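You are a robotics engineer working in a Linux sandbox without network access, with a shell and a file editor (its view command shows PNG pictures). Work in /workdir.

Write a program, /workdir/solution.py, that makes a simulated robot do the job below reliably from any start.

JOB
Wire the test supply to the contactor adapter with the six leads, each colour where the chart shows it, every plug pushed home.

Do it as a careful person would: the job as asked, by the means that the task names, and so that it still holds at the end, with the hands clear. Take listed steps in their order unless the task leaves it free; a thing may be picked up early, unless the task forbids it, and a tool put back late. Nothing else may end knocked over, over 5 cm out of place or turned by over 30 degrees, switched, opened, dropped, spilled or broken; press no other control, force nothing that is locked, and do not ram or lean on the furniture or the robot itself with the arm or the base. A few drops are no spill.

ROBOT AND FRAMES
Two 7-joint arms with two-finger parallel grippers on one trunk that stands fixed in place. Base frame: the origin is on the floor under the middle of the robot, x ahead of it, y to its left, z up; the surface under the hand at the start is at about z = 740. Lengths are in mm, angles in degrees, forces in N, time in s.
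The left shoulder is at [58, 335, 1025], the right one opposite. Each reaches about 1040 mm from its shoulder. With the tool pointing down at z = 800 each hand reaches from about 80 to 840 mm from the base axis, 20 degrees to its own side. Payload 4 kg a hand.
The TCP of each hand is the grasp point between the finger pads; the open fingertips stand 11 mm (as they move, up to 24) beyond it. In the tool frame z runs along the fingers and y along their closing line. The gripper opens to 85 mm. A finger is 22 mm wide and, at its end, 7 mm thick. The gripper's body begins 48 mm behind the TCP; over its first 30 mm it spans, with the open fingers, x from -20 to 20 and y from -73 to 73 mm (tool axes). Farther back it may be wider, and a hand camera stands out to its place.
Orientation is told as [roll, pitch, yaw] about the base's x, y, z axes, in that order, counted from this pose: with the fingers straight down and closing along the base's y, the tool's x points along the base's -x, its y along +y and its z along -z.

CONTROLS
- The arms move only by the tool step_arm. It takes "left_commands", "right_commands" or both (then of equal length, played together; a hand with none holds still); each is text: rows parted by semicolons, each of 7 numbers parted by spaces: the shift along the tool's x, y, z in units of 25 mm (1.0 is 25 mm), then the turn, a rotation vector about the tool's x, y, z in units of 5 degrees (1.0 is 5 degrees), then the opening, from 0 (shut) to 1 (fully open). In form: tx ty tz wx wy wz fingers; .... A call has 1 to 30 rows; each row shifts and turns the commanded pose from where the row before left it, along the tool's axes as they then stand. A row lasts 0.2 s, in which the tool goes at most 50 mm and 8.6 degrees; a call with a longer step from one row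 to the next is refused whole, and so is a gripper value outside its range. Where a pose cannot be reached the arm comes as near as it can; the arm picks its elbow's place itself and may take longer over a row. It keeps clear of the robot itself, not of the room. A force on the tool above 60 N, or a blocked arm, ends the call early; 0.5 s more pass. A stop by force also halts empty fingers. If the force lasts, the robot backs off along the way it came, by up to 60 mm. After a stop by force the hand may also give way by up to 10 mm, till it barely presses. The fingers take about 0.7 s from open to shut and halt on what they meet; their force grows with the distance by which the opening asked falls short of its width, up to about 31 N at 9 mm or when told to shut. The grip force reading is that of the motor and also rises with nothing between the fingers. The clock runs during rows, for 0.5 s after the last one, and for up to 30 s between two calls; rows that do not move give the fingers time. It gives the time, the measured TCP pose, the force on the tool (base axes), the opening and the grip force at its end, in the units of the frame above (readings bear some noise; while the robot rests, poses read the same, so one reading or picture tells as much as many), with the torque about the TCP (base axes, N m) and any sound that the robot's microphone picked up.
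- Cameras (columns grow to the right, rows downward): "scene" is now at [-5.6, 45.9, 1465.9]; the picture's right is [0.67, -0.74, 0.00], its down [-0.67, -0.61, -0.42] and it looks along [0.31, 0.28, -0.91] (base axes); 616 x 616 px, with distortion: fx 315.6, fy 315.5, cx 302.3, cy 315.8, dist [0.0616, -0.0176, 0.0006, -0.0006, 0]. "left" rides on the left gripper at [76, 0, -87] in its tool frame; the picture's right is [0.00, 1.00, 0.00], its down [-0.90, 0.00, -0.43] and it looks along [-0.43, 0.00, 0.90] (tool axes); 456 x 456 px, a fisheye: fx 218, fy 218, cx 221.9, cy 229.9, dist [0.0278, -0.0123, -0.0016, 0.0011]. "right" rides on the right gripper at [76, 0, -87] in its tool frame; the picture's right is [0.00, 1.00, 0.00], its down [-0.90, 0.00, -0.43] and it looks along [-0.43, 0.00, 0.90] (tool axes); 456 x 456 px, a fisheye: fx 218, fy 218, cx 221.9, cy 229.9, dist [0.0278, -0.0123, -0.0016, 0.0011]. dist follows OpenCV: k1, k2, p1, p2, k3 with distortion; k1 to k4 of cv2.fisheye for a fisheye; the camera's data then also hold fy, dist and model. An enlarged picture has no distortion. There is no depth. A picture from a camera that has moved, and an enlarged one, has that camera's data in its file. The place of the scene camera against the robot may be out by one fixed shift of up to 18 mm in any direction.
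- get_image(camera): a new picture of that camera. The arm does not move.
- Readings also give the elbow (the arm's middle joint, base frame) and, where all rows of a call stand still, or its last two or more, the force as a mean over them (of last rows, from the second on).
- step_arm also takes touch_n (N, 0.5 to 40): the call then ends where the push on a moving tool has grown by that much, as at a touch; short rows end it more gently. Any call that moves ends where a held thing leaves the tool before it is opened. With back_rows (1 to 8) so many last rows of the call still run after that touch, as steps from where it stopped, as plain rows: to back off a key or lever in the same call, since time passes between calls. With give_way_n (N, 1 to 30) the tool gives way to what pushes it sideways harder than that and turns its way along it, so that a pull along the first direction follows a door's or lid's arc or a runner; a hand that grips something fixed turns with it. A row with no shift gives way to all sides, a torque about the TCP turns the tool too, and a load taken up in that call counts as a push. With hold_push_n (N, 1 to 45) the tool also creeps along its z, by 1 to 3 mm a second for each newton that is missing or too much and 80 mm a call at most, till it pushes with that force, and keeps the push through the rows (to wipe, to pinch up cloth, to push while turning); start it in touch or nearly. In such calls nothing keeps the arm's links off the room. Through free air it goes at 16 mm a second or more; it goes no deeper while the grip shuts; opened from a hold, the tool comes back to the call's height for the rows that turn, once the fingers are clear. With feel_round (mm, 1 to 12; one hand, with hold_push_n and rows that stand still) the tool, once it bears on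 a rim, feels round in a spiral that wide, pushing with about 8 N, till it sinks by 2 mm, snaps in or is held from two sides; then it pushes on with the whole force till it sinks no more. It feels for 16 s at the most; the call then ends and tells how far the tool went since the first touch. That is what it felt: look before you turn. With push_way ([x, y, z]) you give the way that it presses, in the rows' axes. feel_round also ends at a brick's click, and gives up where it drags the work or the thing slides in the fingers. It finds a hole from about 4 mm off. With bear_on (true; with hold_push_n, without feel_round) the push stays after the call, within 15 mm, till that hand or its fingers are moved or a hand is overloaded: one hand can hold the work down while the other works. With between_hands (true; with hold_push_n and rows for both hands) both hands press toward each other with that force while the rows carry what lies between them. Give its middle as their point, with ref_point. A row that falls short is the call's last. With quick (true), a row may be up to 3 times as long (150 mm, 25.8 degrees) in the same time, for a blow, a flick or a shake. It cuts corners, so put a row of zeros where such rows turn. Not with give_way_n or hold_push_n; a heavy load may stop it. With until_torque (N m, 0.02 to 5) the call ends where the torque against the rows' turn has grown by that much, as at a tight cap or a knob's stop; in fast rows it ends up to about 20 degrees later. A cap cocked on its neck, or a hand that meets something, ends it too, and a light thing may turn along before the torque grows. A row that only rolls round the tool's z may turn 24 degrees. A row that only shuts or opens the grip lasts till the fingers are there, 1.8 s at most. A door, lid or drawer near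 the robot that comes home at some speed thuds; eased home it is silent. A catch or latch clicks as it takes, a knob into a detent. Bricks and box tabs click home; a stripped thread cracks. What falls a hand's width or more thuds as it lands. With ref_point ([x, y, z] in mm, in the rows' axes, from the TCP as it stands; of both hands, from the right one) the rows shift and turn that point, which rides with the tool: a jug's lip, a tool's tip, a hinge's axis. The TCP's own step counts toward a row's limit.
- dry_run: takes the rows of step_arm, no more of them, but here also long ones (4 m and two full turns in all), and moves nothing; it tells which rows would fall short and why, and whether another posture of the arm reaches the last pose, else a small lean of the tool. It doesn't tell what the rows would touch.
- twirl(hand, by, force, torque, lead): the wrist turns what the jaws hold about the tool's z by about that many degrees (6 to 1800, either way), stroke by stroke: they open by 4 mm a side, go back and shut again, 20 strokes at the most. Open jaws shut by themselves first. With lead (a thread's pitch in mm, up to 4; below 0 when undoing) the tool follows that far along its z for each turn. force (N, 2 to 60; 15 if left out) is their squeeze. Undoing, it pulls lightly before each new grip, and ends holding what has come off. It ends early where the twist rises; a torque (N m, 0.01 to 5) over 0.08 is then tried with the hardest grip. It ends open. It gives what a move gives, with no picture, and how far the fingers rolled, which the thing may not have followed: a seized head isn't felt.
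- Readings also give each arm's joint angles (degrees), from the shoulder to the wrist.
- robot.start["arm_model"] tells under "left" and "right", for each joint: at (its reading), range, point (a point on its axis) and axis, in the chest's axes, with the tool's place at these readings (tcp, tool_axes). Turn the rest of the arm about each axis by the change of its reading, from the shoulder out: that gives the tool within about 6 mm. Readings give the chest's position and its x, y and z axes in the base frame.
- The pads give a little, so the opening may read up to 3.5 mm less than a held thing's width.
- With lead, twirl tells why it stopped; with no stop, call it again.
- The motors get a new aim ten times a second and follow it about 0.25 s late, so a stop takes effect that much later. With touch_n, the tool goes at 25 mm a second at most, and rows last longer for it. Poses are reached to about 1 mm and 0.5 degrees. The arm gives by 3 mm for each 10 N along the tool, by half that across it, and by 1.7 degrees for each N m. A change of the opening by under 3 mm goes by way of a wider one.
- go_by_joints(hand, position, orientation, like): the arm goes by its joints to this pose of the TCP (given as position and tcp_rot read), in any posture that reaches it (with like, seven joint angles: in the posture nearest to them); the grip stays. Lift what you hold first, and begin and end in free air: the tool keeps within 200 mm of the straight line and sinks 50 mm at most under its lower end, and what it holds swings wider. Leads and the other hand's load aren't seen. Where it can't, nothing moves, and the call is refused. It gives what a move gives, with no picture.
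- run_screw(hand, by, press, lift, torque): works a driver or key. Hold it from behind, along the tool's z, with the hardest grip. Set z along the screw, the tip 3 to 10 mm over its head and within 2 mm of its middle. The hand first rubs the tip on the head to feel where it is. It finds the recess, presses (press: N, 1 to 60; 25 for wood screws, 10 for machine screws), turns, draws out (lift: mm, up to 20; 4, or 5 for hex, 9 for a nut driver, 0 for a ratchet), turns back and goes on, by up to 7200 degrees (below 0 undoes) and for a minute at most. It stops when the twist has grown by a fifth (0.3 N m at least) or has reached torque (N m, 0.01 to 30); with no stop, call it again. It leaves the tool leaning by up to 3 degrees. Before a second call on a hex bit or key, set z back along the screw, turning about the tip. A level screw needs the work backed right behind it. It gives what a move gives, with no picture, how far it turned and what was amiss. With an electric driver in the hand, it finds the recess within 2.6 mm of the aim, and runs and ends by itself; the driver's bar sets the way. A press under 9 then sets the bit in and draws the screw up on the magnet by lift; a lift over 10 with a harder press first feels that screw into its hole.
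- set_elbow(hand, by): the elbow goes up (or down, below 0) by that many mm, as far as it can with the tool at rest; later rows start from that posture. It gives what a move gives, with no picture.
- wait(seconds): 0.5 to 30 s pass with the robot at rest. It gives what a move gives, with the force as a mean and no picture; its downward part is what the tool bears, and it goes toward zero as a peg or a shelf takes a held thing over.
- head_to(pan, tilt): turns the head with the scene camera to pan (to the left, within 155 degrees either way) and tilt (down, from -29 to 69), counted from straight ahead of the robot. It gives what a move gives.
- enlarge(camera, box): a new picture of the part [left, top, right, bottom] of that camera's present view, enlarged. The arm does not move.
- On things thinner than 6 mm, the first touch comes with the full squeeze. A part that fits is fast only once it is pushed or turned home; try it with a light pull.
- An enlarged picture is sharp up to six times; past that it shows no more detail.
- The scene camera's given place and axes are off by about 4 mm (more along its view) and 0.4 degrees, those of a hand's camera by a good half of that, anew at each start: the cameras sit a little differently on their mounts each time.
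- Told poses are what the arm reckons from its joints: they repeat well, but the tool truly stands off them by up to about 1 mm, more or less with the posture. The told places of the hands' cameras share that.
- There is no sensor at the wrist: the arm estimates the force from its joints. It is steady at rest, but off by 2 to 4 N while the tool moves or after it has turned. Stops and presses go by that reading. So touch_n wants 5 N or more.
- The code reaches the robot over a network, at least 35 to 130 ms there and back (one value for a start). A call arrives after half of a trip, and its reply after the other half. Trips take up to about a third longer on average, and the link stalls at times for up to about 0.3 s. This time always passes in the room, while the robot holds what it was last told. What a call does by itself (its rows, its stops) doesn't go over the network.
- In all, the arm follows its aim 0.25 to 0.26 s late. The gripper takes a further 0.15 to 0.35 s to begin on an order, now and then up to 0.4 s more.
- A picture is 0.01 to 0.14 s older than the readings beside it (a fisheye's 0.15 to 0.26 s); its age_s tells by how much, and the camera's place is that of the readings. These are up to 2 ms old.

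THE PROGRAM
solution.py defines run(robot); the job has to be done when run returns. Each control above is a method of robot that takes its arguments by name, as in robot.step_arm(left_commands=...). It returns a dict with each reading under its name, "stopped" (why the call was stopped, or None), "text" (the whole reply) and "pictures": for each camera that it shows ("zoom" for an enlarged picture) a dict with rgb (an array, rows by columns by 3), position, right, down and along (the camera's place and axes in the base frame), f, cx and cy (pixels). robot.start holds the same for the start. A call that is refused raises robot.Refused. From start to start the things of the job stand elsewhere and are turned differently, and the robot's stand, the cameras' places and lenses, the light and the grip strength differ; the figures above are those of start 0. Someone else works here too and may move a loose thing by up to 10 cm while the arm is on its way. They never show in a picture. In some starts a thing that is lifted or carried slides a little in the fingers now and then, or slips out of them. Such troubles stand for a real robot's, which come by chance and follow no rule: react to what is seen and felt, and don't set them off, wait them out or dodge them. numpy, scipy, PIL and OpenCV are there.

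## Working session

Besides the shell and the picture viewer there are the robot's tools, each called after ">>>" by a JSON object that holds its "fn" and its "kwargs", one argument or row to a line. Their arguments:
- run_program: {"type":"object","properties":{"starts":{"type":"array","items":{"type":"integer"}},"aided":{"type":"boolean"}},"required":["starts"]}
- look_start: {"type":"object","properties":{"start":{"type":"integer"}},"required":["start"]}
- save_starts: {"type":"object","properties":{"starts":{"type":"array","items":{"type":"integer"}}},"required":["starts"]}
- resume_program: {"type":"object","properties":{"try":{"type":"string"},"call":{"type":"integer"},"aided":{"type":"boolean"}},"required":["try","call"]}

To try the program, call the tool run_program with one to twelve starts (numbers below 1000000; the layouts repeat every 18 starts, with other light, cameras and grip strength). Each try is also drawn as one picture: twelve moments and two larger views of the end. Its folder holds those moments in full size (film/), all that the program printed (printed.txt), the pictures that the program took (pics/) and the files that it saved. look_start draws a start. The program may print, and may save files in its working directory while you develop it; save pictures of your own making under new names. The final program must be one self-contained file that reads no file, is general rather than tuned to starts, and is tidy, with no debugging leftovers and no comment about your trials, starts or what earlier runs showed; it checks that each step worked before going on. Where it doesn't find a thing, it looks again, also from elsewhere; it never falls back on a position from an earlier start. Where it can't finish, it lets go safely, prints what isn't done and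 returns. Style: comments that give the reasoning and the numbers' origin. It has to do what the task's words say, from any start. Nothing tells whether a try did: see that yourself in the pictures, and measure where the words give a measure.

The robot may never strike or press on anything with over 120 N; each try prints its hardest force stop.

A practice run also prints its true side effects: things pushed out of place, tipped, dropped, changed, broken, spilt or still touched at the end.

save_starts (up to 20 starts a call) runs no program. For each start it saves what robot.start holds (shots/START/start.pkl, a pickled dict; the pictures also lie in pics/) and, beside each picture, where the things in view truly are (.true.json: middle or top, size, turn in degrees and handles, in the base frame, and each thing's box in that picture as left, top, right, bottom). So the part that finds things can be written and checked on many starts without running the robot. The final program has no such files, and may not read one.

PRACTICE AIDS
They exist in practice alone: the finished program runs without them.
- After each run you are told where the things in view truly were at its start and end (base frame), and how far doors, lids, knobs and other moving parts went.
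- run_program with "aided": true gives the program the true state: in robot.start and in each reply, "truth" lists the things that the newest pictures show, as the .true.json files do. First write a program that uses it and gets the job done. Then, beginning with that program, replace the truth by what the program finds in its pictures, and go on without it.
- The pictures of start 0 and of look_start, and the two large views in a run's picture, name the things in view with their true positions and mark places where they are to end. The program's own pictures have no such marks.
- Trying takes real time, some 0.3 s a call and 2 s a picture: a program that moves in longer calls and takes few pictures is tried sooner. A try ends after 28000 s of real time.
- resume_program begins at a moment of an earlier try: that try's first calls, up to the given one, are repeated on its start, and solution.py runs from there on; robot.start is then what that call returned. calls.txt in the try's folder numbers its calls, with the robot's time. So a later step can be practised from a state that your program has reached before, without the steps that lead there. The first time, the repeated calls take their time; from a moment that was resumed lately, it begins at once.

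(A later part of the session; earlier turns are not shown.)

>>> {"fn": "run_program", "kwargs": {
  "starts": [745598,312123,885839,433735,825290,883612,779969,636060,45014,560085,304594,776375]
}}

```text
start 745598: the program ran to its end; ended at 936 s after 424 calls; force stops 0; side effects: none; picture: runs/042_start745598/film.png
truly, at the start (base frame, mm): red lead middle [703.0, 245.0, 743.0]; red plug middle [779.0, 166.0, 746.0], turned -148.0 degrees; red plug middle [742.0, 143.0, 746.0], turned -148.0 degrees; grey lead middle [564.0, 126.0, 743.0]; grey plug middle [671.0, 103.0, 746.0], turned -114.0 degrees; grey plug middle [654.0, 63.0, 746.0], turned -114.0 degrees; green lead middle [545.0, 51.0, 743.0]; green plug middle [639.0, -6.0, 746.0], turned -133.0 degrees; green plug middle [609.0, -38.0, 746.0], turned -133.0 degrees; brown lead middle [462.0, 2.0, 743.0]; brown plug middle [554.0, -58.0, 746.0], turned -134.0 degrees; brown plug middle [523.0, -89.0, 746.0], turned -134.0 degrees; blue lead middle [400.0, -52.0, 743.0]; blue plug middle [486.0, -120.0, 746.0], turned -139.0 degrees; blue plug middle [453.0, -148.0, 746.0], turned -139.0 degrees; black lead middle [388.0, -142.0, 743.0]
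truly, at the end (base frame, mm): red lead middle [671.0, -151.0, 828.0]; red plug middle [588.0, -200.0, 800.0], turned 152.0 degrees; red plug middle [694.0, -88.0, 800.0], turned -126.0 degrees; grey lead middle [745.0, -189.0, 856.0]; grey plug middle [732.0, -121.0, 800.0], turned -81.0 degrees; grey plug middle [653.0, -206.0, 800.0], turned 176.0 degrees; green lead middle [730.0, -129.0, 859.0]; green plug middle [722.0, -57.0, 800.0], turned -103.0 degrees; green plug middle [647.0, -141.0, 800.0], turned -170.0 degrees; brown lead middle [753.0, -149.0, 883.0]; brown plug middle [787.0, -58.0, 800.0], turned -103.0 degrees; brown plug middle [682.0, -176.0, 800.0], turned 175.0 degrees; blue lead middle [701.0, -123.0, 881.0]; blue plug middle [749.0, -25.0, 800.0], turned -104.0 degrees; blue plug middle [618.0, -171.0, 800.0], turned 178.0 degrees; black lead middle [718.0, -199.0, 857.0]
#424 All twelve plugs snapped home and stand where the chart shows them.

start 312123: the program ran to its end; ended at 1267 s after 587 calls; force stops 0; side effects: none; picture: runs/042_start312123/film.png
truly, at the start (base frame, mm): red lead middle [229.0, 531.0, 743.0]; red plug middle [342.0, 544.0, 746.0], turned -96.0 degrees; red plug middle [329.0, 503.0, 746.0], turned -90.0 degrees; grey lead middle [227.0, 476.0, 743.0]; grey plug middle [335.0, 456.0, 746.0], turned -110.0 degrees; grey plug middle [319.0, 416.0, 746.0], turned -116.0 degrees; green lead middle [309.0, 361.0, 743.0]; green plug middle [417.0, 377.0, 746.0], turned -93.0 degrees; green plug middle [415.0, 333.0, 746.0], turned -93.0 degrees; brown lead middle [288.0, 282.0, 743.0]; brown plug middle [398.0, 285.0, 746.0], turned -100.0 degrees; brown plug middle [390.0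, 242.0, 746.0], turned -100.0 degrees; blue lead middle [318.0, 136.0, 743.0]; blue plug middle [418.0, 179.0, 746.0], turned -77.0 degrees; blue plug middle [428.0, 136.0, 746.0], turned -78.0 degrees; black lead middle [318.0, 73.0, 743.0]
truly, at the end (base frame, mm): red lead middle [552.0, 258.0, 842.0]; red plug middle [491.0, 329.0, 800.0], turned 88.0 degrees; red plug middle [507.0, 174.0, 800.0], turned -73.0 degrees; grey lead middle [589.0, 291.0, 878.0]; grey plug middle [541.0, 327.0, 800.0], turned 61.0 degrees; grey plug middle [557.0, 216.0, 800.0], turned 175.0 degrees; green lead middle [501.0, 331.0, 897.0]; green plug middle [493.0, 371.0, 800.0], turned -6.0 degrees; green plug middle [507.0, 258.0, 800.0], turned -170.0 degrees; brown lead middle [537.0, 332.0, 827.0]; brown plug middle [545.0, 411.0, 800.0], turned 16.0 degrees; brown plug middle [557.0, 258.0, 800.0], turned 178.0 degrees; blue lead middle [470.0, 308.0, 874.0]; blue plug middle [495.0, 413.0, 800.0], turned -28.0 degrees; blue plug middle [507.0, 216.0, 800.0], turned 175.0 degrees; black lead middle [535.0, 268.0, 814.0]
#248 Setback: the left arm has no free way to its goal.
#251 Setback: the left arm has no free way to its goal.
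#353 Setback: the brown plug sits askew in the left hand.
#587 All twelve plugs snapped home and stand where the chart shows them.

start 885839: the program ran to its end; ended at 1499 s after 745 calls; force stops 0; side effects: none; picture: runs/042_start885839/film.png
truly, at the start (base frame, mm): red lead middle [647.0, 160.0, 743.0]; red plug middle [738.0, 99.0, 746.0], turned -136.0 degrees; red plug middle [707.0, 68.0, 746.0], turned -136.0 degrees; grey lead middle [580.0, 127.0, 743.0]; grey plug middle [670.0, 65.0, 746.0], turned -136.0 degrees; grey plug middle [638.0, 34.0, 746.0], turned -136.0 degrees; green lead middle [531.0, 36.0, 743.0]; green plug middle [619.0, -29.0, 746.0], turned -138.0 degrees; green plug middle [586.0, -58.0, 746.0], turned -138.0 degrees; brown lead middle [456.0, 1.0, 743.0]; brown plug middle [526.0, -83.0, 746.0], turned -152.0 degrees; brown plug middle [487.0, -104.0, 746.0], turned -152.0 degrees; blue lead middle [374.0, -138.0, 743.0]; blue plug middle [477.0, -176.0, 746.0], turned -122.0 degrees; blue plug middle [453.0, -214.0, 746.0], turned -122.0 degrees; black lead middle [315.0, -207.0, 743.0]
truly, at the end (base frame, mm): red lead middle [599.0, -198.0, 889.0]; red plug middle [649.0, -119.0, 800.0], turned -104.0 degrees; red plug middle [542.0, -240.0, 800.0], turned -180.0 degrees; grey lead middle [676.0, -217.0, 820.0]; grey plug middle [608.0, -246.0, 800.0], turned 155.0 degrees; grey plug middle [683.0, -155.0, 800.0], turned -122.0 degrees; green lead middle [671.0, -154.0, 888.0]; green plug middle [681.0, -90.0, 800.0], turned -108.0 degrees; green plug middle [603.0, -181.0, 800.0], turned -170.0 degrees; brown lead middle [671.0, -154.0, 894.0]; brown plug middle [745.0, -99.0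, 800.0], turned -110.0 degrees; brown plug middle [637.0, -217.0, 800.0], turned 174.0 degrees; blue lead middle [660.0, -152.0, 881.0]; blue plug middle [712.0, -62.0, 800.0], turned -109.0 degrees; blue plug middle [573.0, -210.0, 800.0], turned 178.0 degrees; black lead middle [490.0, -132.0, 747.0]
#37 Setback: the right arm has no free way to its goal.
#39 Setback: the right arm has no free way to its goal.
#57 Setback: the left arm has no free way to its goal.
#57 Setback: the left arm has no free way to its goal.
#57 Setback: the left arm has no free way to its goal.
#478 Setback: an arm fell short of its goal.
#542 Setback: the black plug did not snap home in the adapter.
#565 Setback: the free black plug does not hang at the station.
#573 Setback: the free black plug does not hang at the station.
#581 Setback: the free black plug does not hang at the station.
#611 Setback: the free black plug does not hang at the station.
#619 Setback: the free black plug does not hang at the station.
#651 Setback: the free black plug does not hang at the station.
#659 Setback: the free black plug does not hang at the station.
#690 Setback: the free black plug does not hang at the station.
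#699 Not done: the black plug is not known to be home in the supply.
#699 Not done: the black plug is not known to be home in the adapter.

start 433735: the program ran to its end; ended at 921 s after 419 calls; force stops 0; side effects: none; picture: runs/042_start433735/film.png
truly, at the start (base frame, mm): red lead middle [609.0, 176.0, 743.0]; red plug middle [714.0, 147.0, 746.0], turned -117.0 degrees; red plug middle [694.0, 108.0, 746.0], turned -117.0 degrees; grey lead middle [585.0, 97.0, 743.0]; grey plug middle [670.0, 29.0, 746.0], turned -140.0 degrees; grey plug middle [636.0, 1.0, 746.0], turned -140.0 degrees; green lead middle [491.0, 52.0, 743.0]; green plug middle [577.0, -17.0, 746.0], turned -140.0 degrees; green plug middle [543.0, -45.0, 746.0], turned -140.0 degrees; brown lead middle [432.0, -43.0, 743.0]; brown plug middle [528.0, -96.0, 746.0], turned -131.0 degrees; brown plug middle [500.0, -129.0, 746.0], turned -131.0 degrees; blue lead middle [375.0, -114.0, 743.0]; blue plug middle [475.0, -158.0, 746.0], turned -125.0 degrees; blue plug middle [450.0, -194.0, 746.0], turned -125.0 degrees; black lead middle [336.0, -191.0, 743.0]
truly, at the end (base frame, mm): red lead middle [632.0, -196.0, 821.0]; red plug middle [552.0, -236.0, 800.0], turned 161.0 degrees; red plug middle [651.0, -118.0, 800.0], turned -146.0 degrees; grey lead middle [684.0, -214.0, 823.0]; grey plug middle [617.0, -241.0, 800.0], turned 176.0 degrees; grey plug middle [684.0, -155.0, 800.0], turned -122.0 degrees; green lead middle [694.0, -164.0, 858.0]; green plug middle [682.0, -90.0, 800.0], turned -109.0 degrees; green plug middle [612.0, -176.0, 800.0], turned -167.0 degrees; brown lead middle [718.0, -194.0, 876.0]; brown plug middle [747.0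, -99.0, 800.0], turned -105.0 degrees; brown plug middle [647.0, -212.0, 800.0], turned 173.0 degrees; blue lead middle [668.0, -165.0, 877.0]; blue plug middle [713.0, -62.0, 800.0], turned -110.0 degrees; blue plug middle [582.0, -206.0, 800.0], turned 179.0 degrees; black lead middle [669.0, -228.0, 875.0]
#419 All twelve plugs snapped home and stand where the chart shows them.

start 825290: the program ran to its end; ended at 919 s after 419 calls; force stops 0; side effects: none; picture: runs/042_start825290/film.png
truly, at the start (base frame, mm): red lead middle [764.0, 210.0, 743.0]; red plug middle [851.0, 144.0, 746.0], turned -139.0 degrees; red plug middle [818.0, 115.0, 746.0], turned -139.0 degrees; grey lead middle [649.0, 152.0, 743.0]; grey plug middle [713.0, 64.0, 746.0], turned -155.0 degrees; grey plug middle [673.0, 45.0, 746.0], turned -155.0 degrees; green lead middle [549.0, 72.0, 743.0]; green plug middle [641.0, 13.0, 746.0], turned -135.0 degrees; green plug middle [610.0, -19.0, 746.0], turned -135.0 degrees; brown lead middle [487.0, -6.0, 743.0]; brown plug middle [573.0, -74.0, 746.0], turned -140.0 degrees; brown plug middle [539.0, -102.0, 746.0], turned -140.0 degrees; blue lead middle [433.0, -78.0, 743.0]; blue plug middle [514.0, -152.0, 746.0], turned -144.0 degrees; blue plug middle [478.0, -177.0, 746.0], turned -144.0 degrees; black lead middle [334.0, -119.0, 743.0]
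truly, at the end (base frame, mm): red lead middle [665.0, -150.0, 828.0]; red plug middle [588.0, -200.0, 800.0], turned 146.0 degrees; red plug middle [695.0, -93.0, 800.0], turned -151.0 degrees; grey lead middle [731.0, -199.0, 873.0]; grey plug middle [731.0, -128.0, 800.0], turned -86.0 degrees; grey plug middle [653.0, -206.0, 800.0], turned 176.0 degrees; green lead middle [730.0, -132.0, 868.0]; green plug middle [725.0, -63.0, 800.0], turned -105.0 degrees; green plug middle [647.0, -141.0, 800.0], turned -171.0 degrees; brown lead middle [757.0, -164.0, 873.0]; brown plug middle [790.0, -69.0, 800.0], turned -104.0 degrees; brown plug middle [682.0, -176.0, 800.0], turned 174.0 degrees; blue lead middle [690.0, -115.0, 889.0]; blue plug middle [755.0, -34.0, 800.0], turned -109.0 degrees; blue plug middle [618.0, -171.0, 800.0], turned 178.0 degrees; black lead middle [716.0, -203.0, 866.0]
#419 All twelve plugs snapped home and stand where the chart shows them.

start 883612: the program ran to its end; ended at 943 s after 427 calls; force stops 0; side effects: none; picture: runs/042_start883612/film.png
truly, at the start (base frame, mm): red lead middle [626.0, 280.0, 743.0]; red plug middle [718.0, 220.0, 746.0], turned -135.0 degrees; red plug middle [687.0, 189.0, 746.0], turned -135.0 degrees; grey lead middle [533.0, 207.0, 743.0]; grey plug middle [629.0, 155.0, 746.0], turned -130.0 degrees; grey plug middle [601.0, 121.0, 746.0], turned -130.0 degrees; green lead middle [493.0, 99.0, 743.0]; green plug middle [588.0, 44.0, 746.0], turned -132.0 degrees; green plug middle [558.0, 11.0, 746.0], turned -132.0 degrees; brown lead middle [416.0, 29.0, 743.0]; brown plug middle [519.0, -10.0, 746.0], turned -122.0 degrees; brown plug middle [495.0,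 -47.0, 746.0], turned -122.0 degrees; blue lead middle [345.0, -38.0, 744.0]; blue plug middle [447.0, -78.0, 746.0], turned -120.0 degrees; blue plug middle [423.0, -113.0, 746.0], turned -125.0 degrees; black lead middle [327.0, -96.0, 744.0]
truly, at the end (base frame, mm): red lead middle [642.0, -142.0, 865.0]; red plug middle [660.0, -58.0, 800.0], turned -103.0 degrees; red plug middle [546.0, -156.0, 800.0], turned 176.0 degrees; grey lead middle [696.0, -161.0, 867.0]; grey plug middle [695.0, -93.0, 800.0], turned -86.0 degrees; grey plug middle [611.0, -162.0, 800.0], turned 176.0 degrees; green lead middle [690.0, -97.0, 866.0]; green plug middle [690.0, -28.0, 800.0], turned -105.0 degrees; green plug middle [606.0, -97.0, 800.0], turned -167.0 degrees; brown lead middle [721.0, -125.0, 867.0]; brown plug middle [755.0, -33.0, 800.0], turned -106.0 degrees; brown plug middle [641.0, -132.0, 800.0], turned 176.0 degrees; blue lead middle [665.0, -91.0, 880.0]; blue plug middle [719.0, 2.0, 800.0], turned -109.0 degrees; blue plug middle [576.0, -126.0, 800.0], turned 179.0 degrees; black lead middle [679.0, -163.0, 863.0]
#427 All twelve plugs snapped home and stand where the chart shows them.

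start 779969: the program ran to its end; ended at 1032 s after 445 calls; force stops 0; side effects: none; picture: runs/042_start779969/film.png
truly, at the start (base frame, mm): red lead middle [390.0, 205.0, 743.0]; red plug middle [471.0, 279.0, 746.0], turned -60.0 degrees; red plug middle [493.0, 241.0, 746.0], turned -60.0 degrees; grey lead middle [344.0, 124.0, 745.0]; grey plug middle [442.0, 156.0, 747.0], turned 112.0 degrees; grey plug middle [452.0, 119.0, 746.0], turned 84.0 degrees; green lead middle [407.0, 50.0, 743.0]; green plug middle [516.0, 56.0, 746.0], turned -97.0 degrees; green plug middle [510.0, 13.0, 746.0], turned -99.0 degrees; brown lead middle [388.0, -65.0, 743.0]; brown plug middle [492.0, -28.0, 746.0], turned -82.0 degrees; brown plug middle [498.0, -72.0, 746.0], turned -82.0 degrees; blue lead middle [388.0, -175.0, 744.0]; blue plug middle [486.0, -125.0, 746.0], turned -75.0 degrees; blue plug middle [497.0, -168.0, 746.0], turned -74.0 degrees; black lead middle [415.0, -228.0, 744.0]
truly, at the end (base frame, mm): red lead middle [652.0, -45.0, 867.0]; red plug middle [593.0, 23.0, 800.0], turned -41.0 degrees; red plug middle [607.0, -126.0, 800.0], turned -119.0 degrees; grey lead middle [699.0, -17.0, 846.0]; grey plug middle [642.0, 23.0, 800.0], turned 62.0 degrees; grey plug middle [657.0, -84.0, 800.0], turned 14.0 degrees; green lead middle [656.0, 23.0, 863.0]; green plug middle [593.0, 65.0, 800.0], turned -53.0 degrees; green plug middle [607.0, -42.0, 800.0], turned -126.0 degrees; brown lead middle [697.0, 25.0, 870.0]; brown plug middle [643.0, 107.0, 800.0], turned -54.0 degrees; brown plug middle [657.0, -42.0, 800.0], turned -137.0 degrees; blue lead middle [580.0, 24.0, 809.0]; blue plug middle [607.0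, -83.0, 801.0], turned -79.0 degrees; blue plug middle [593.0, 107.0, 800.0], turned -36.0 degrees; black lead middle [698.0, -29.0, 843.0]
#445 All twelve plugs snapped home and stand where the chart shows them.

start 636060: the program ran to its end; ended at 900 s after 423 calls; force stops 0; side effects: none; picture: runs/042_start636060/film.png
truly, at the start (base frame, mm): red lead middle [604.0, 96.0, 744.0]; red plug middle [708.0, 57.0, 746.0], turned -121.0 degrees; red plug middle [686.0, 27.0, 746.0], turned -121.0 degrees; grey lead middle [542.0, 66.0, 746.0]; grey plug middle [614.0, -10.0, 746.0], turned -150.0 degrees; grey plug middle [583.0, -40.0, 746.0], turned -147.0 degrees; green lead middle [564.0, -23.0, 743.0]; green plug middle [627.0, -113.0, 746.0], turned -157.0 degrees; green plug middle [586.0, -131.0, 746.0], turned -157.0 degrees; brown lead middle [443.0, -68.0, 755.0]; brown plug middle [518.0, -144.0, 746.0], turned -140.0 degrees; brown plug middle [489.0, -164.0, 746.0], turned -122.0 degrees; blue lead middle [414.0, -176.0, 743.0]; blue plug middle [496.0, -248.0, 746.0], turned -139.0 degrees; blue plug middle [461.0, -275.0, 746.0], turned -144.0 degrees; black lead middle [300.0, -269.0, 743.0]
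truly, at the end (base frame, mm): red lead middle [642.0, -270.0, 839.0]; red plug middle [660.0, -199.0, 800.0], turned 25.0 degrees; red plug middle [552.0, -306.0, 800.0], turned -6.0 degrees; grey lead middle [700.0, -307.0, 863.0]; grey plug middle [695.0, -234.0, 801.0], turned -83.0 degrees; grey plug middle [617.0, -312.0, 800.0], turned 163.0 degrees; green lead middle [693.0, -243.0, 859.0]; green plug middle [690.0, -169.0, 800.0], turned -108.0 degrees; green plug middle [612.0, -247.0, 800.0], turned -169.0 degrees; brown lead middle [738.0, -268.0, 859.0]; brown plug middle [755.0, -175.0, 801.0], turned 169.0 degrees; brown plug middle [647.0, -282.0, 800.0], turned -48.0 degrees; blue lead middle [682.0, -238.0, 859.0]; blue plug middle [582.0, -277.0, 800.0], turned -164.0 degrees; blue plug middle [719.0, -140.0, 800.0], turned -91.0 degrees; black lead middle [680.0, -309.0, 863.0]
#420 All twelve plugs snapped home and stand where the chart shows them.

start 45014: the program ran to its end; ended at 983 s after 427 calls; force stops 0; side effects: none; picture: runs/042_start45014/film.png
truly, at the start (base frame, mm): red lead middle [275.0, 273.0, 743.0]; red plug middle [381.0, 244.0, 746.0], turned -117.0 degrees; red plug middle [361.0, 205.0, 746.0], turned -117.0 degrees; grey lead middle [291.0, 116.0, 743.0]; grey plug middle [398.0, 140.0, 746.0], turned -89.0 degrees; grey plug middle [399.0, 96.0, 746.0], turned -89.0 degrees; green lead middle [261.0, 36.0, 743.0]; green plug middle [370.0, 51.0, 746.0], turned -93.0 degrees; green plug middle [367.0, 7.0, 746.0], turned -93.0 degrees; brown lead middle [314.0, -72.0, 743.0]; brown plug middle [422.0, -52.0, 746.0], turned -91.0 degrees; brown plug middle [421.0, -96.0, 746.0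], turned -91.0 degrees; blue lead middle [317.0, -137.0, 743.0]; blue plug middle [426.0, -135.0, 746.0], turned -100.0 degrees; blue plug middle [419.0, -178.0, 746.0], turned -100.0 degrees; black lead middle [291.0, -297.0, 743.0]
truly, at the end (base frame, mm): red lead middle [553.0, -44.0, 869.0]; red plug middle [500.0, 27.0, 800.0], turned -42.0 degrees; red plug middle [507.0, -126.0, 800.0], turned -123.0 degrees; grey lead middle [609.0, -18.0, 861.0]; grey plug middle [550.0, 27.0, 800.0], turned -42.0 degrees; grey plug middle [557.0, -84.0, 800.0], turned -134.0 degrees; green lead middle [559.0, 24.0, 859.0]; green plug middle [500.0, 69.0, 800.0], turned -57.0 degrees; green plug middle [507.0, -42.0, 800.0], turned -119.0 degrees; brown lead middle [598.0, 26.0, 874.0]; brown plug middle [550.0, 111.0, 800.0], turned -57.0 degrees; brown plug middle [557.0, -42.0, 800.0], turned -139.0 degrees; blue lead middle [543.0, 10.0, 869.0]; blue plug middle [500.0, 111.0, 800.0], turned -61.0 degrees; blue plug middle [507.0, -84.0, 800.0], turned -126.0 degrees; black lead middle [599.0, -35.0, 858.0]
#20 Setback: the right arm has no free way to its goal.
#426 All twelve plugs snapped home and stand where the chart shows them.

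start 560085: the program ran to its end; ended at 932 s after 419 calls; force stops 0; side effects: none; picture: runs/042_start560085/film.png
truly, at the start (base frame, mm): red lead middle [647.0, 249.0, 743.0]; red plug middle [702.0, 154.0, 746.0], turned -162.0 degrees; red plug middle [660.0, 140.0, 746.0], turned -162.0 degrees; grey lead middle [553.0, 148.0, 743.0]; grey plug middle [641.0, 83.0, 746.0], turned -138.0 degrees; grey plug middle [608.0, 54.0, 746.0], turned -138.0 degrees; green lead middle [455.0, 39.0, 743.0]; green plug middle [558.0, 12.0, 746.0], turned -116.0 degrees; green plug middle [548.0, -20.0, 746.0], turned -115.0 degrees; brown lead middle [485.0, -18.0, 744.0]; brown plug middle [550.0, -106.0, 746.0], turned -154.0 degrees; brown plug middle [510.0, -125.0, 746.0], turned -154.0 degrees; blue lead middle [400.0, -105.0, 743.0]; blue plug middle [487.0, -171.0, 746.0], turned -139.0 degrees; blue plug middle [454.0, -200.0, 746.0], turned -139.0 degrees; black lead middle [298.0, -197.0, 743.0]
truly, at the end (base frame, mm): red lead middle [647.0, -213.0, 858.0]; red plug middle [658.0, -124.0, 800.0], turned -109.0 degrees; red plug middle [552.0, -236.0, 800.0], turned 174.0 degrees; grey lead middle [700.0, -230.0, 868.0]; grey plug middle [693.0, -159.0, 800.0], turned -85.0 degrees; grey plug middle [617.0, -241.0, 800.0], turned 176.0 degrees; green lead middle [694.0, -167.0, 865.0]; green plug middle [687.0, -94.0, 800.0], turned -105.0 degrees; green plug middle [612.0, -176.0, 800.0], turned -168.0 degrees; brown lead middle [719.0, -192.0, 879.0]; brown plug middle [752.0, -99.0, 800.0], turned -109.0 degrees; brown plug middle [647.0, -212.0, 800.0], turned 174.0 degrees; blue lead middle [652.0, -147.0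, 889.0]; blue plug middle [716.0, -65.0, 800.0], turned -105.0 degrees; blue plug middle [582.0, -206.0, 800.0], turned 177.0 degrees; black lead middle [681.0, -235.0, 863.0]
#419 All twelve plugs snapped home and stand where the chart shows them.

start 304594: the program ran to its end; ended at 977 s after 439 calls; force stops 0; side effects: none; picture: runs/042_start304594/film.png
truly, at the start (base frame, mm): red lead middle [306.0, 235.0, 743.0]; red plug middle [403.0, 286.0, 746.0], turned -74.0 degrees; red plug middle [415.0, 244.0, 746.0], turned -74.0 degrees; grey lead middle [250.0, 86.0, 744.0]; grey plug middle [324.0, 165.0, 746.0], turned -55.0 degrees; grey plug middle [352.0, 129.0, 746.0], turned -55.0 degrees; green lead middle [281.0, 78.0, 744.0]; green plug middle [391.0, 80.0, 746.0], turned -101.0 degrees; green plug middle [383.0, 36.0, 746.0], turned -100.0 degrees; brown lead middle [292.0, -78.0, 743.0]; brown plug middle [395.0, -41.0, 746.0], turned -82.0 degrees; brown plug middle [401.0, -84.0, 746.0], turned -82.0 degrees; blue lead middle [290.0, -124.0, 746.0]; blue plug middle [394.0, -112.0, 747.0], turned 104.0 degrees; blue plug middle [391.0, -153.0, 746.0], turned 67.0 degrees; black lead middle [283.0, -212.0, 743.0]
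truly, at the end (base frame, mm): red lead middle [561.0, -46.0, 859.0]; red plug middle [507.0, 26.0, 800.0], turned -41.0 degrees; red plug middle [507.0, -126.0, 800.0], turned -135.0 degrees; grey lead middle [613.0, -20.0, 861.0]; grey plug middle [557.0, 26.0, 800.0], turned -66.0 degrees; grey plug middle [557.0, -84.0, 800.0], turned -96.0 degrees; green lead middle [550.0, 48.0, 850.0]; green plug middle [507.0, 68.0, 800.0], turned 81.0 degrees; green plug middle [507.0, -42.0, 800.0], turned -75.0 degrees; brown lead middle [595.0, 49.0, 841.0]; brown plug middle [557.0, -42.0, 800.0], turned -107.0 degrees; brown plug middle [557.0, 110.0, 800.0], turned -52.0 degrees; blue lead middle [527.0, 20.0, 832.0]; blue plug middle [507.0, 110.0, 800.0], turned 130.0 degrees; blue plug middle [507.0, -84.0, 800.0], turned 98.0 degrees; black lead middle [601.0, -34.0, 859.0]
#20 Setback: the right arm has no free way to its goal.
#439 All twelve plugs snapped home and stand where the chart shows them.

start 776375: the program ran to its end; ended at 926 s after 415 calls; force stops 0; side effects: none; picture: runs/042_start776375/film.png
truly, at the start (base frame, mm): red lead middle [589.0, 137.0, 743.0]; red plug middle [681.0, 78.0, 746.0], turned -134.0 degrees; red plug middle [651.0, 47.0, 746.0], turned -134.0 degrees; grey lead middle [655.0, 78.0, 744.0]; grey plug middle [736.0, 6.0, 746.0], turned -144.0 degrees; grey plug middle [700.0, -19.0, 746.0], turned -144.0 degrees; green lead middle [547.0, -38.0, 743.0]; green plug middle [646.0, -84.0, 746.0], turned -126.0 degrees; green plug middle [620.0, -120.0, 746.0], turned -126.0 degrees; brown lead middle [491.0, -65.0, 743.0]; brown plug middle [581.0, -127.0, 746.0], turned -136.0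 degrees; brown plug middle [550.0, -158.0, 746.0], turned -136.0 degrees; blue lead middle [384.0, -132.0, 743.0]; blue plug middle [483.0, -179.0, 746.0], turned -127.0 degrees; blue plug middle [456.0, -214.0, 746.0], turned -127.0 degrees; black lead middle [337.0, -246.0, 743.0]
truly, at the end (base frame, mm): red lead middle [663.0, -234.0, 822.0]; red plug middle [576.0, -265.0, 800.0], turned 158.0 degrees; red plug middle [695.0, -163.0, 800.0], turned -138.0 degrees; grey lead middle [715.0, -257.0, 824.0]; grey plug middle [641.0, -271.0, 800.0], turned 156.0 degrees; grey plug middle [730.0, -199.0, 801.0], turned -131.0 degrees; green lead middle [714.0, -203.0, 874.0]; green plug middle [725.0, -134.0, 800.0], turned -105.0 degrees; green plug middle [635.0, -206.0, 800.0], turned -169.0 degrees; brown lead middle [745.0, -228.0, 880.0]; brown plug middle [790.0, -140.0, 800.0], turned -103.0 degrees; brown plug middle [671.0, -242.0, 800.0], turned 175.0 degrees; blue lead middle [692.0, -195.0, 883.0]; blue plug middle [755.0, -104.0, 800.0], turned -108.0 degrees; blue plug middle [606.0, -236.0, 800.0], turned 178.0 degrees; black lead middle [700.0, -265.0, 876.0]
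#413 All twelve plugs snapped home and stand where the chart shows them.
```

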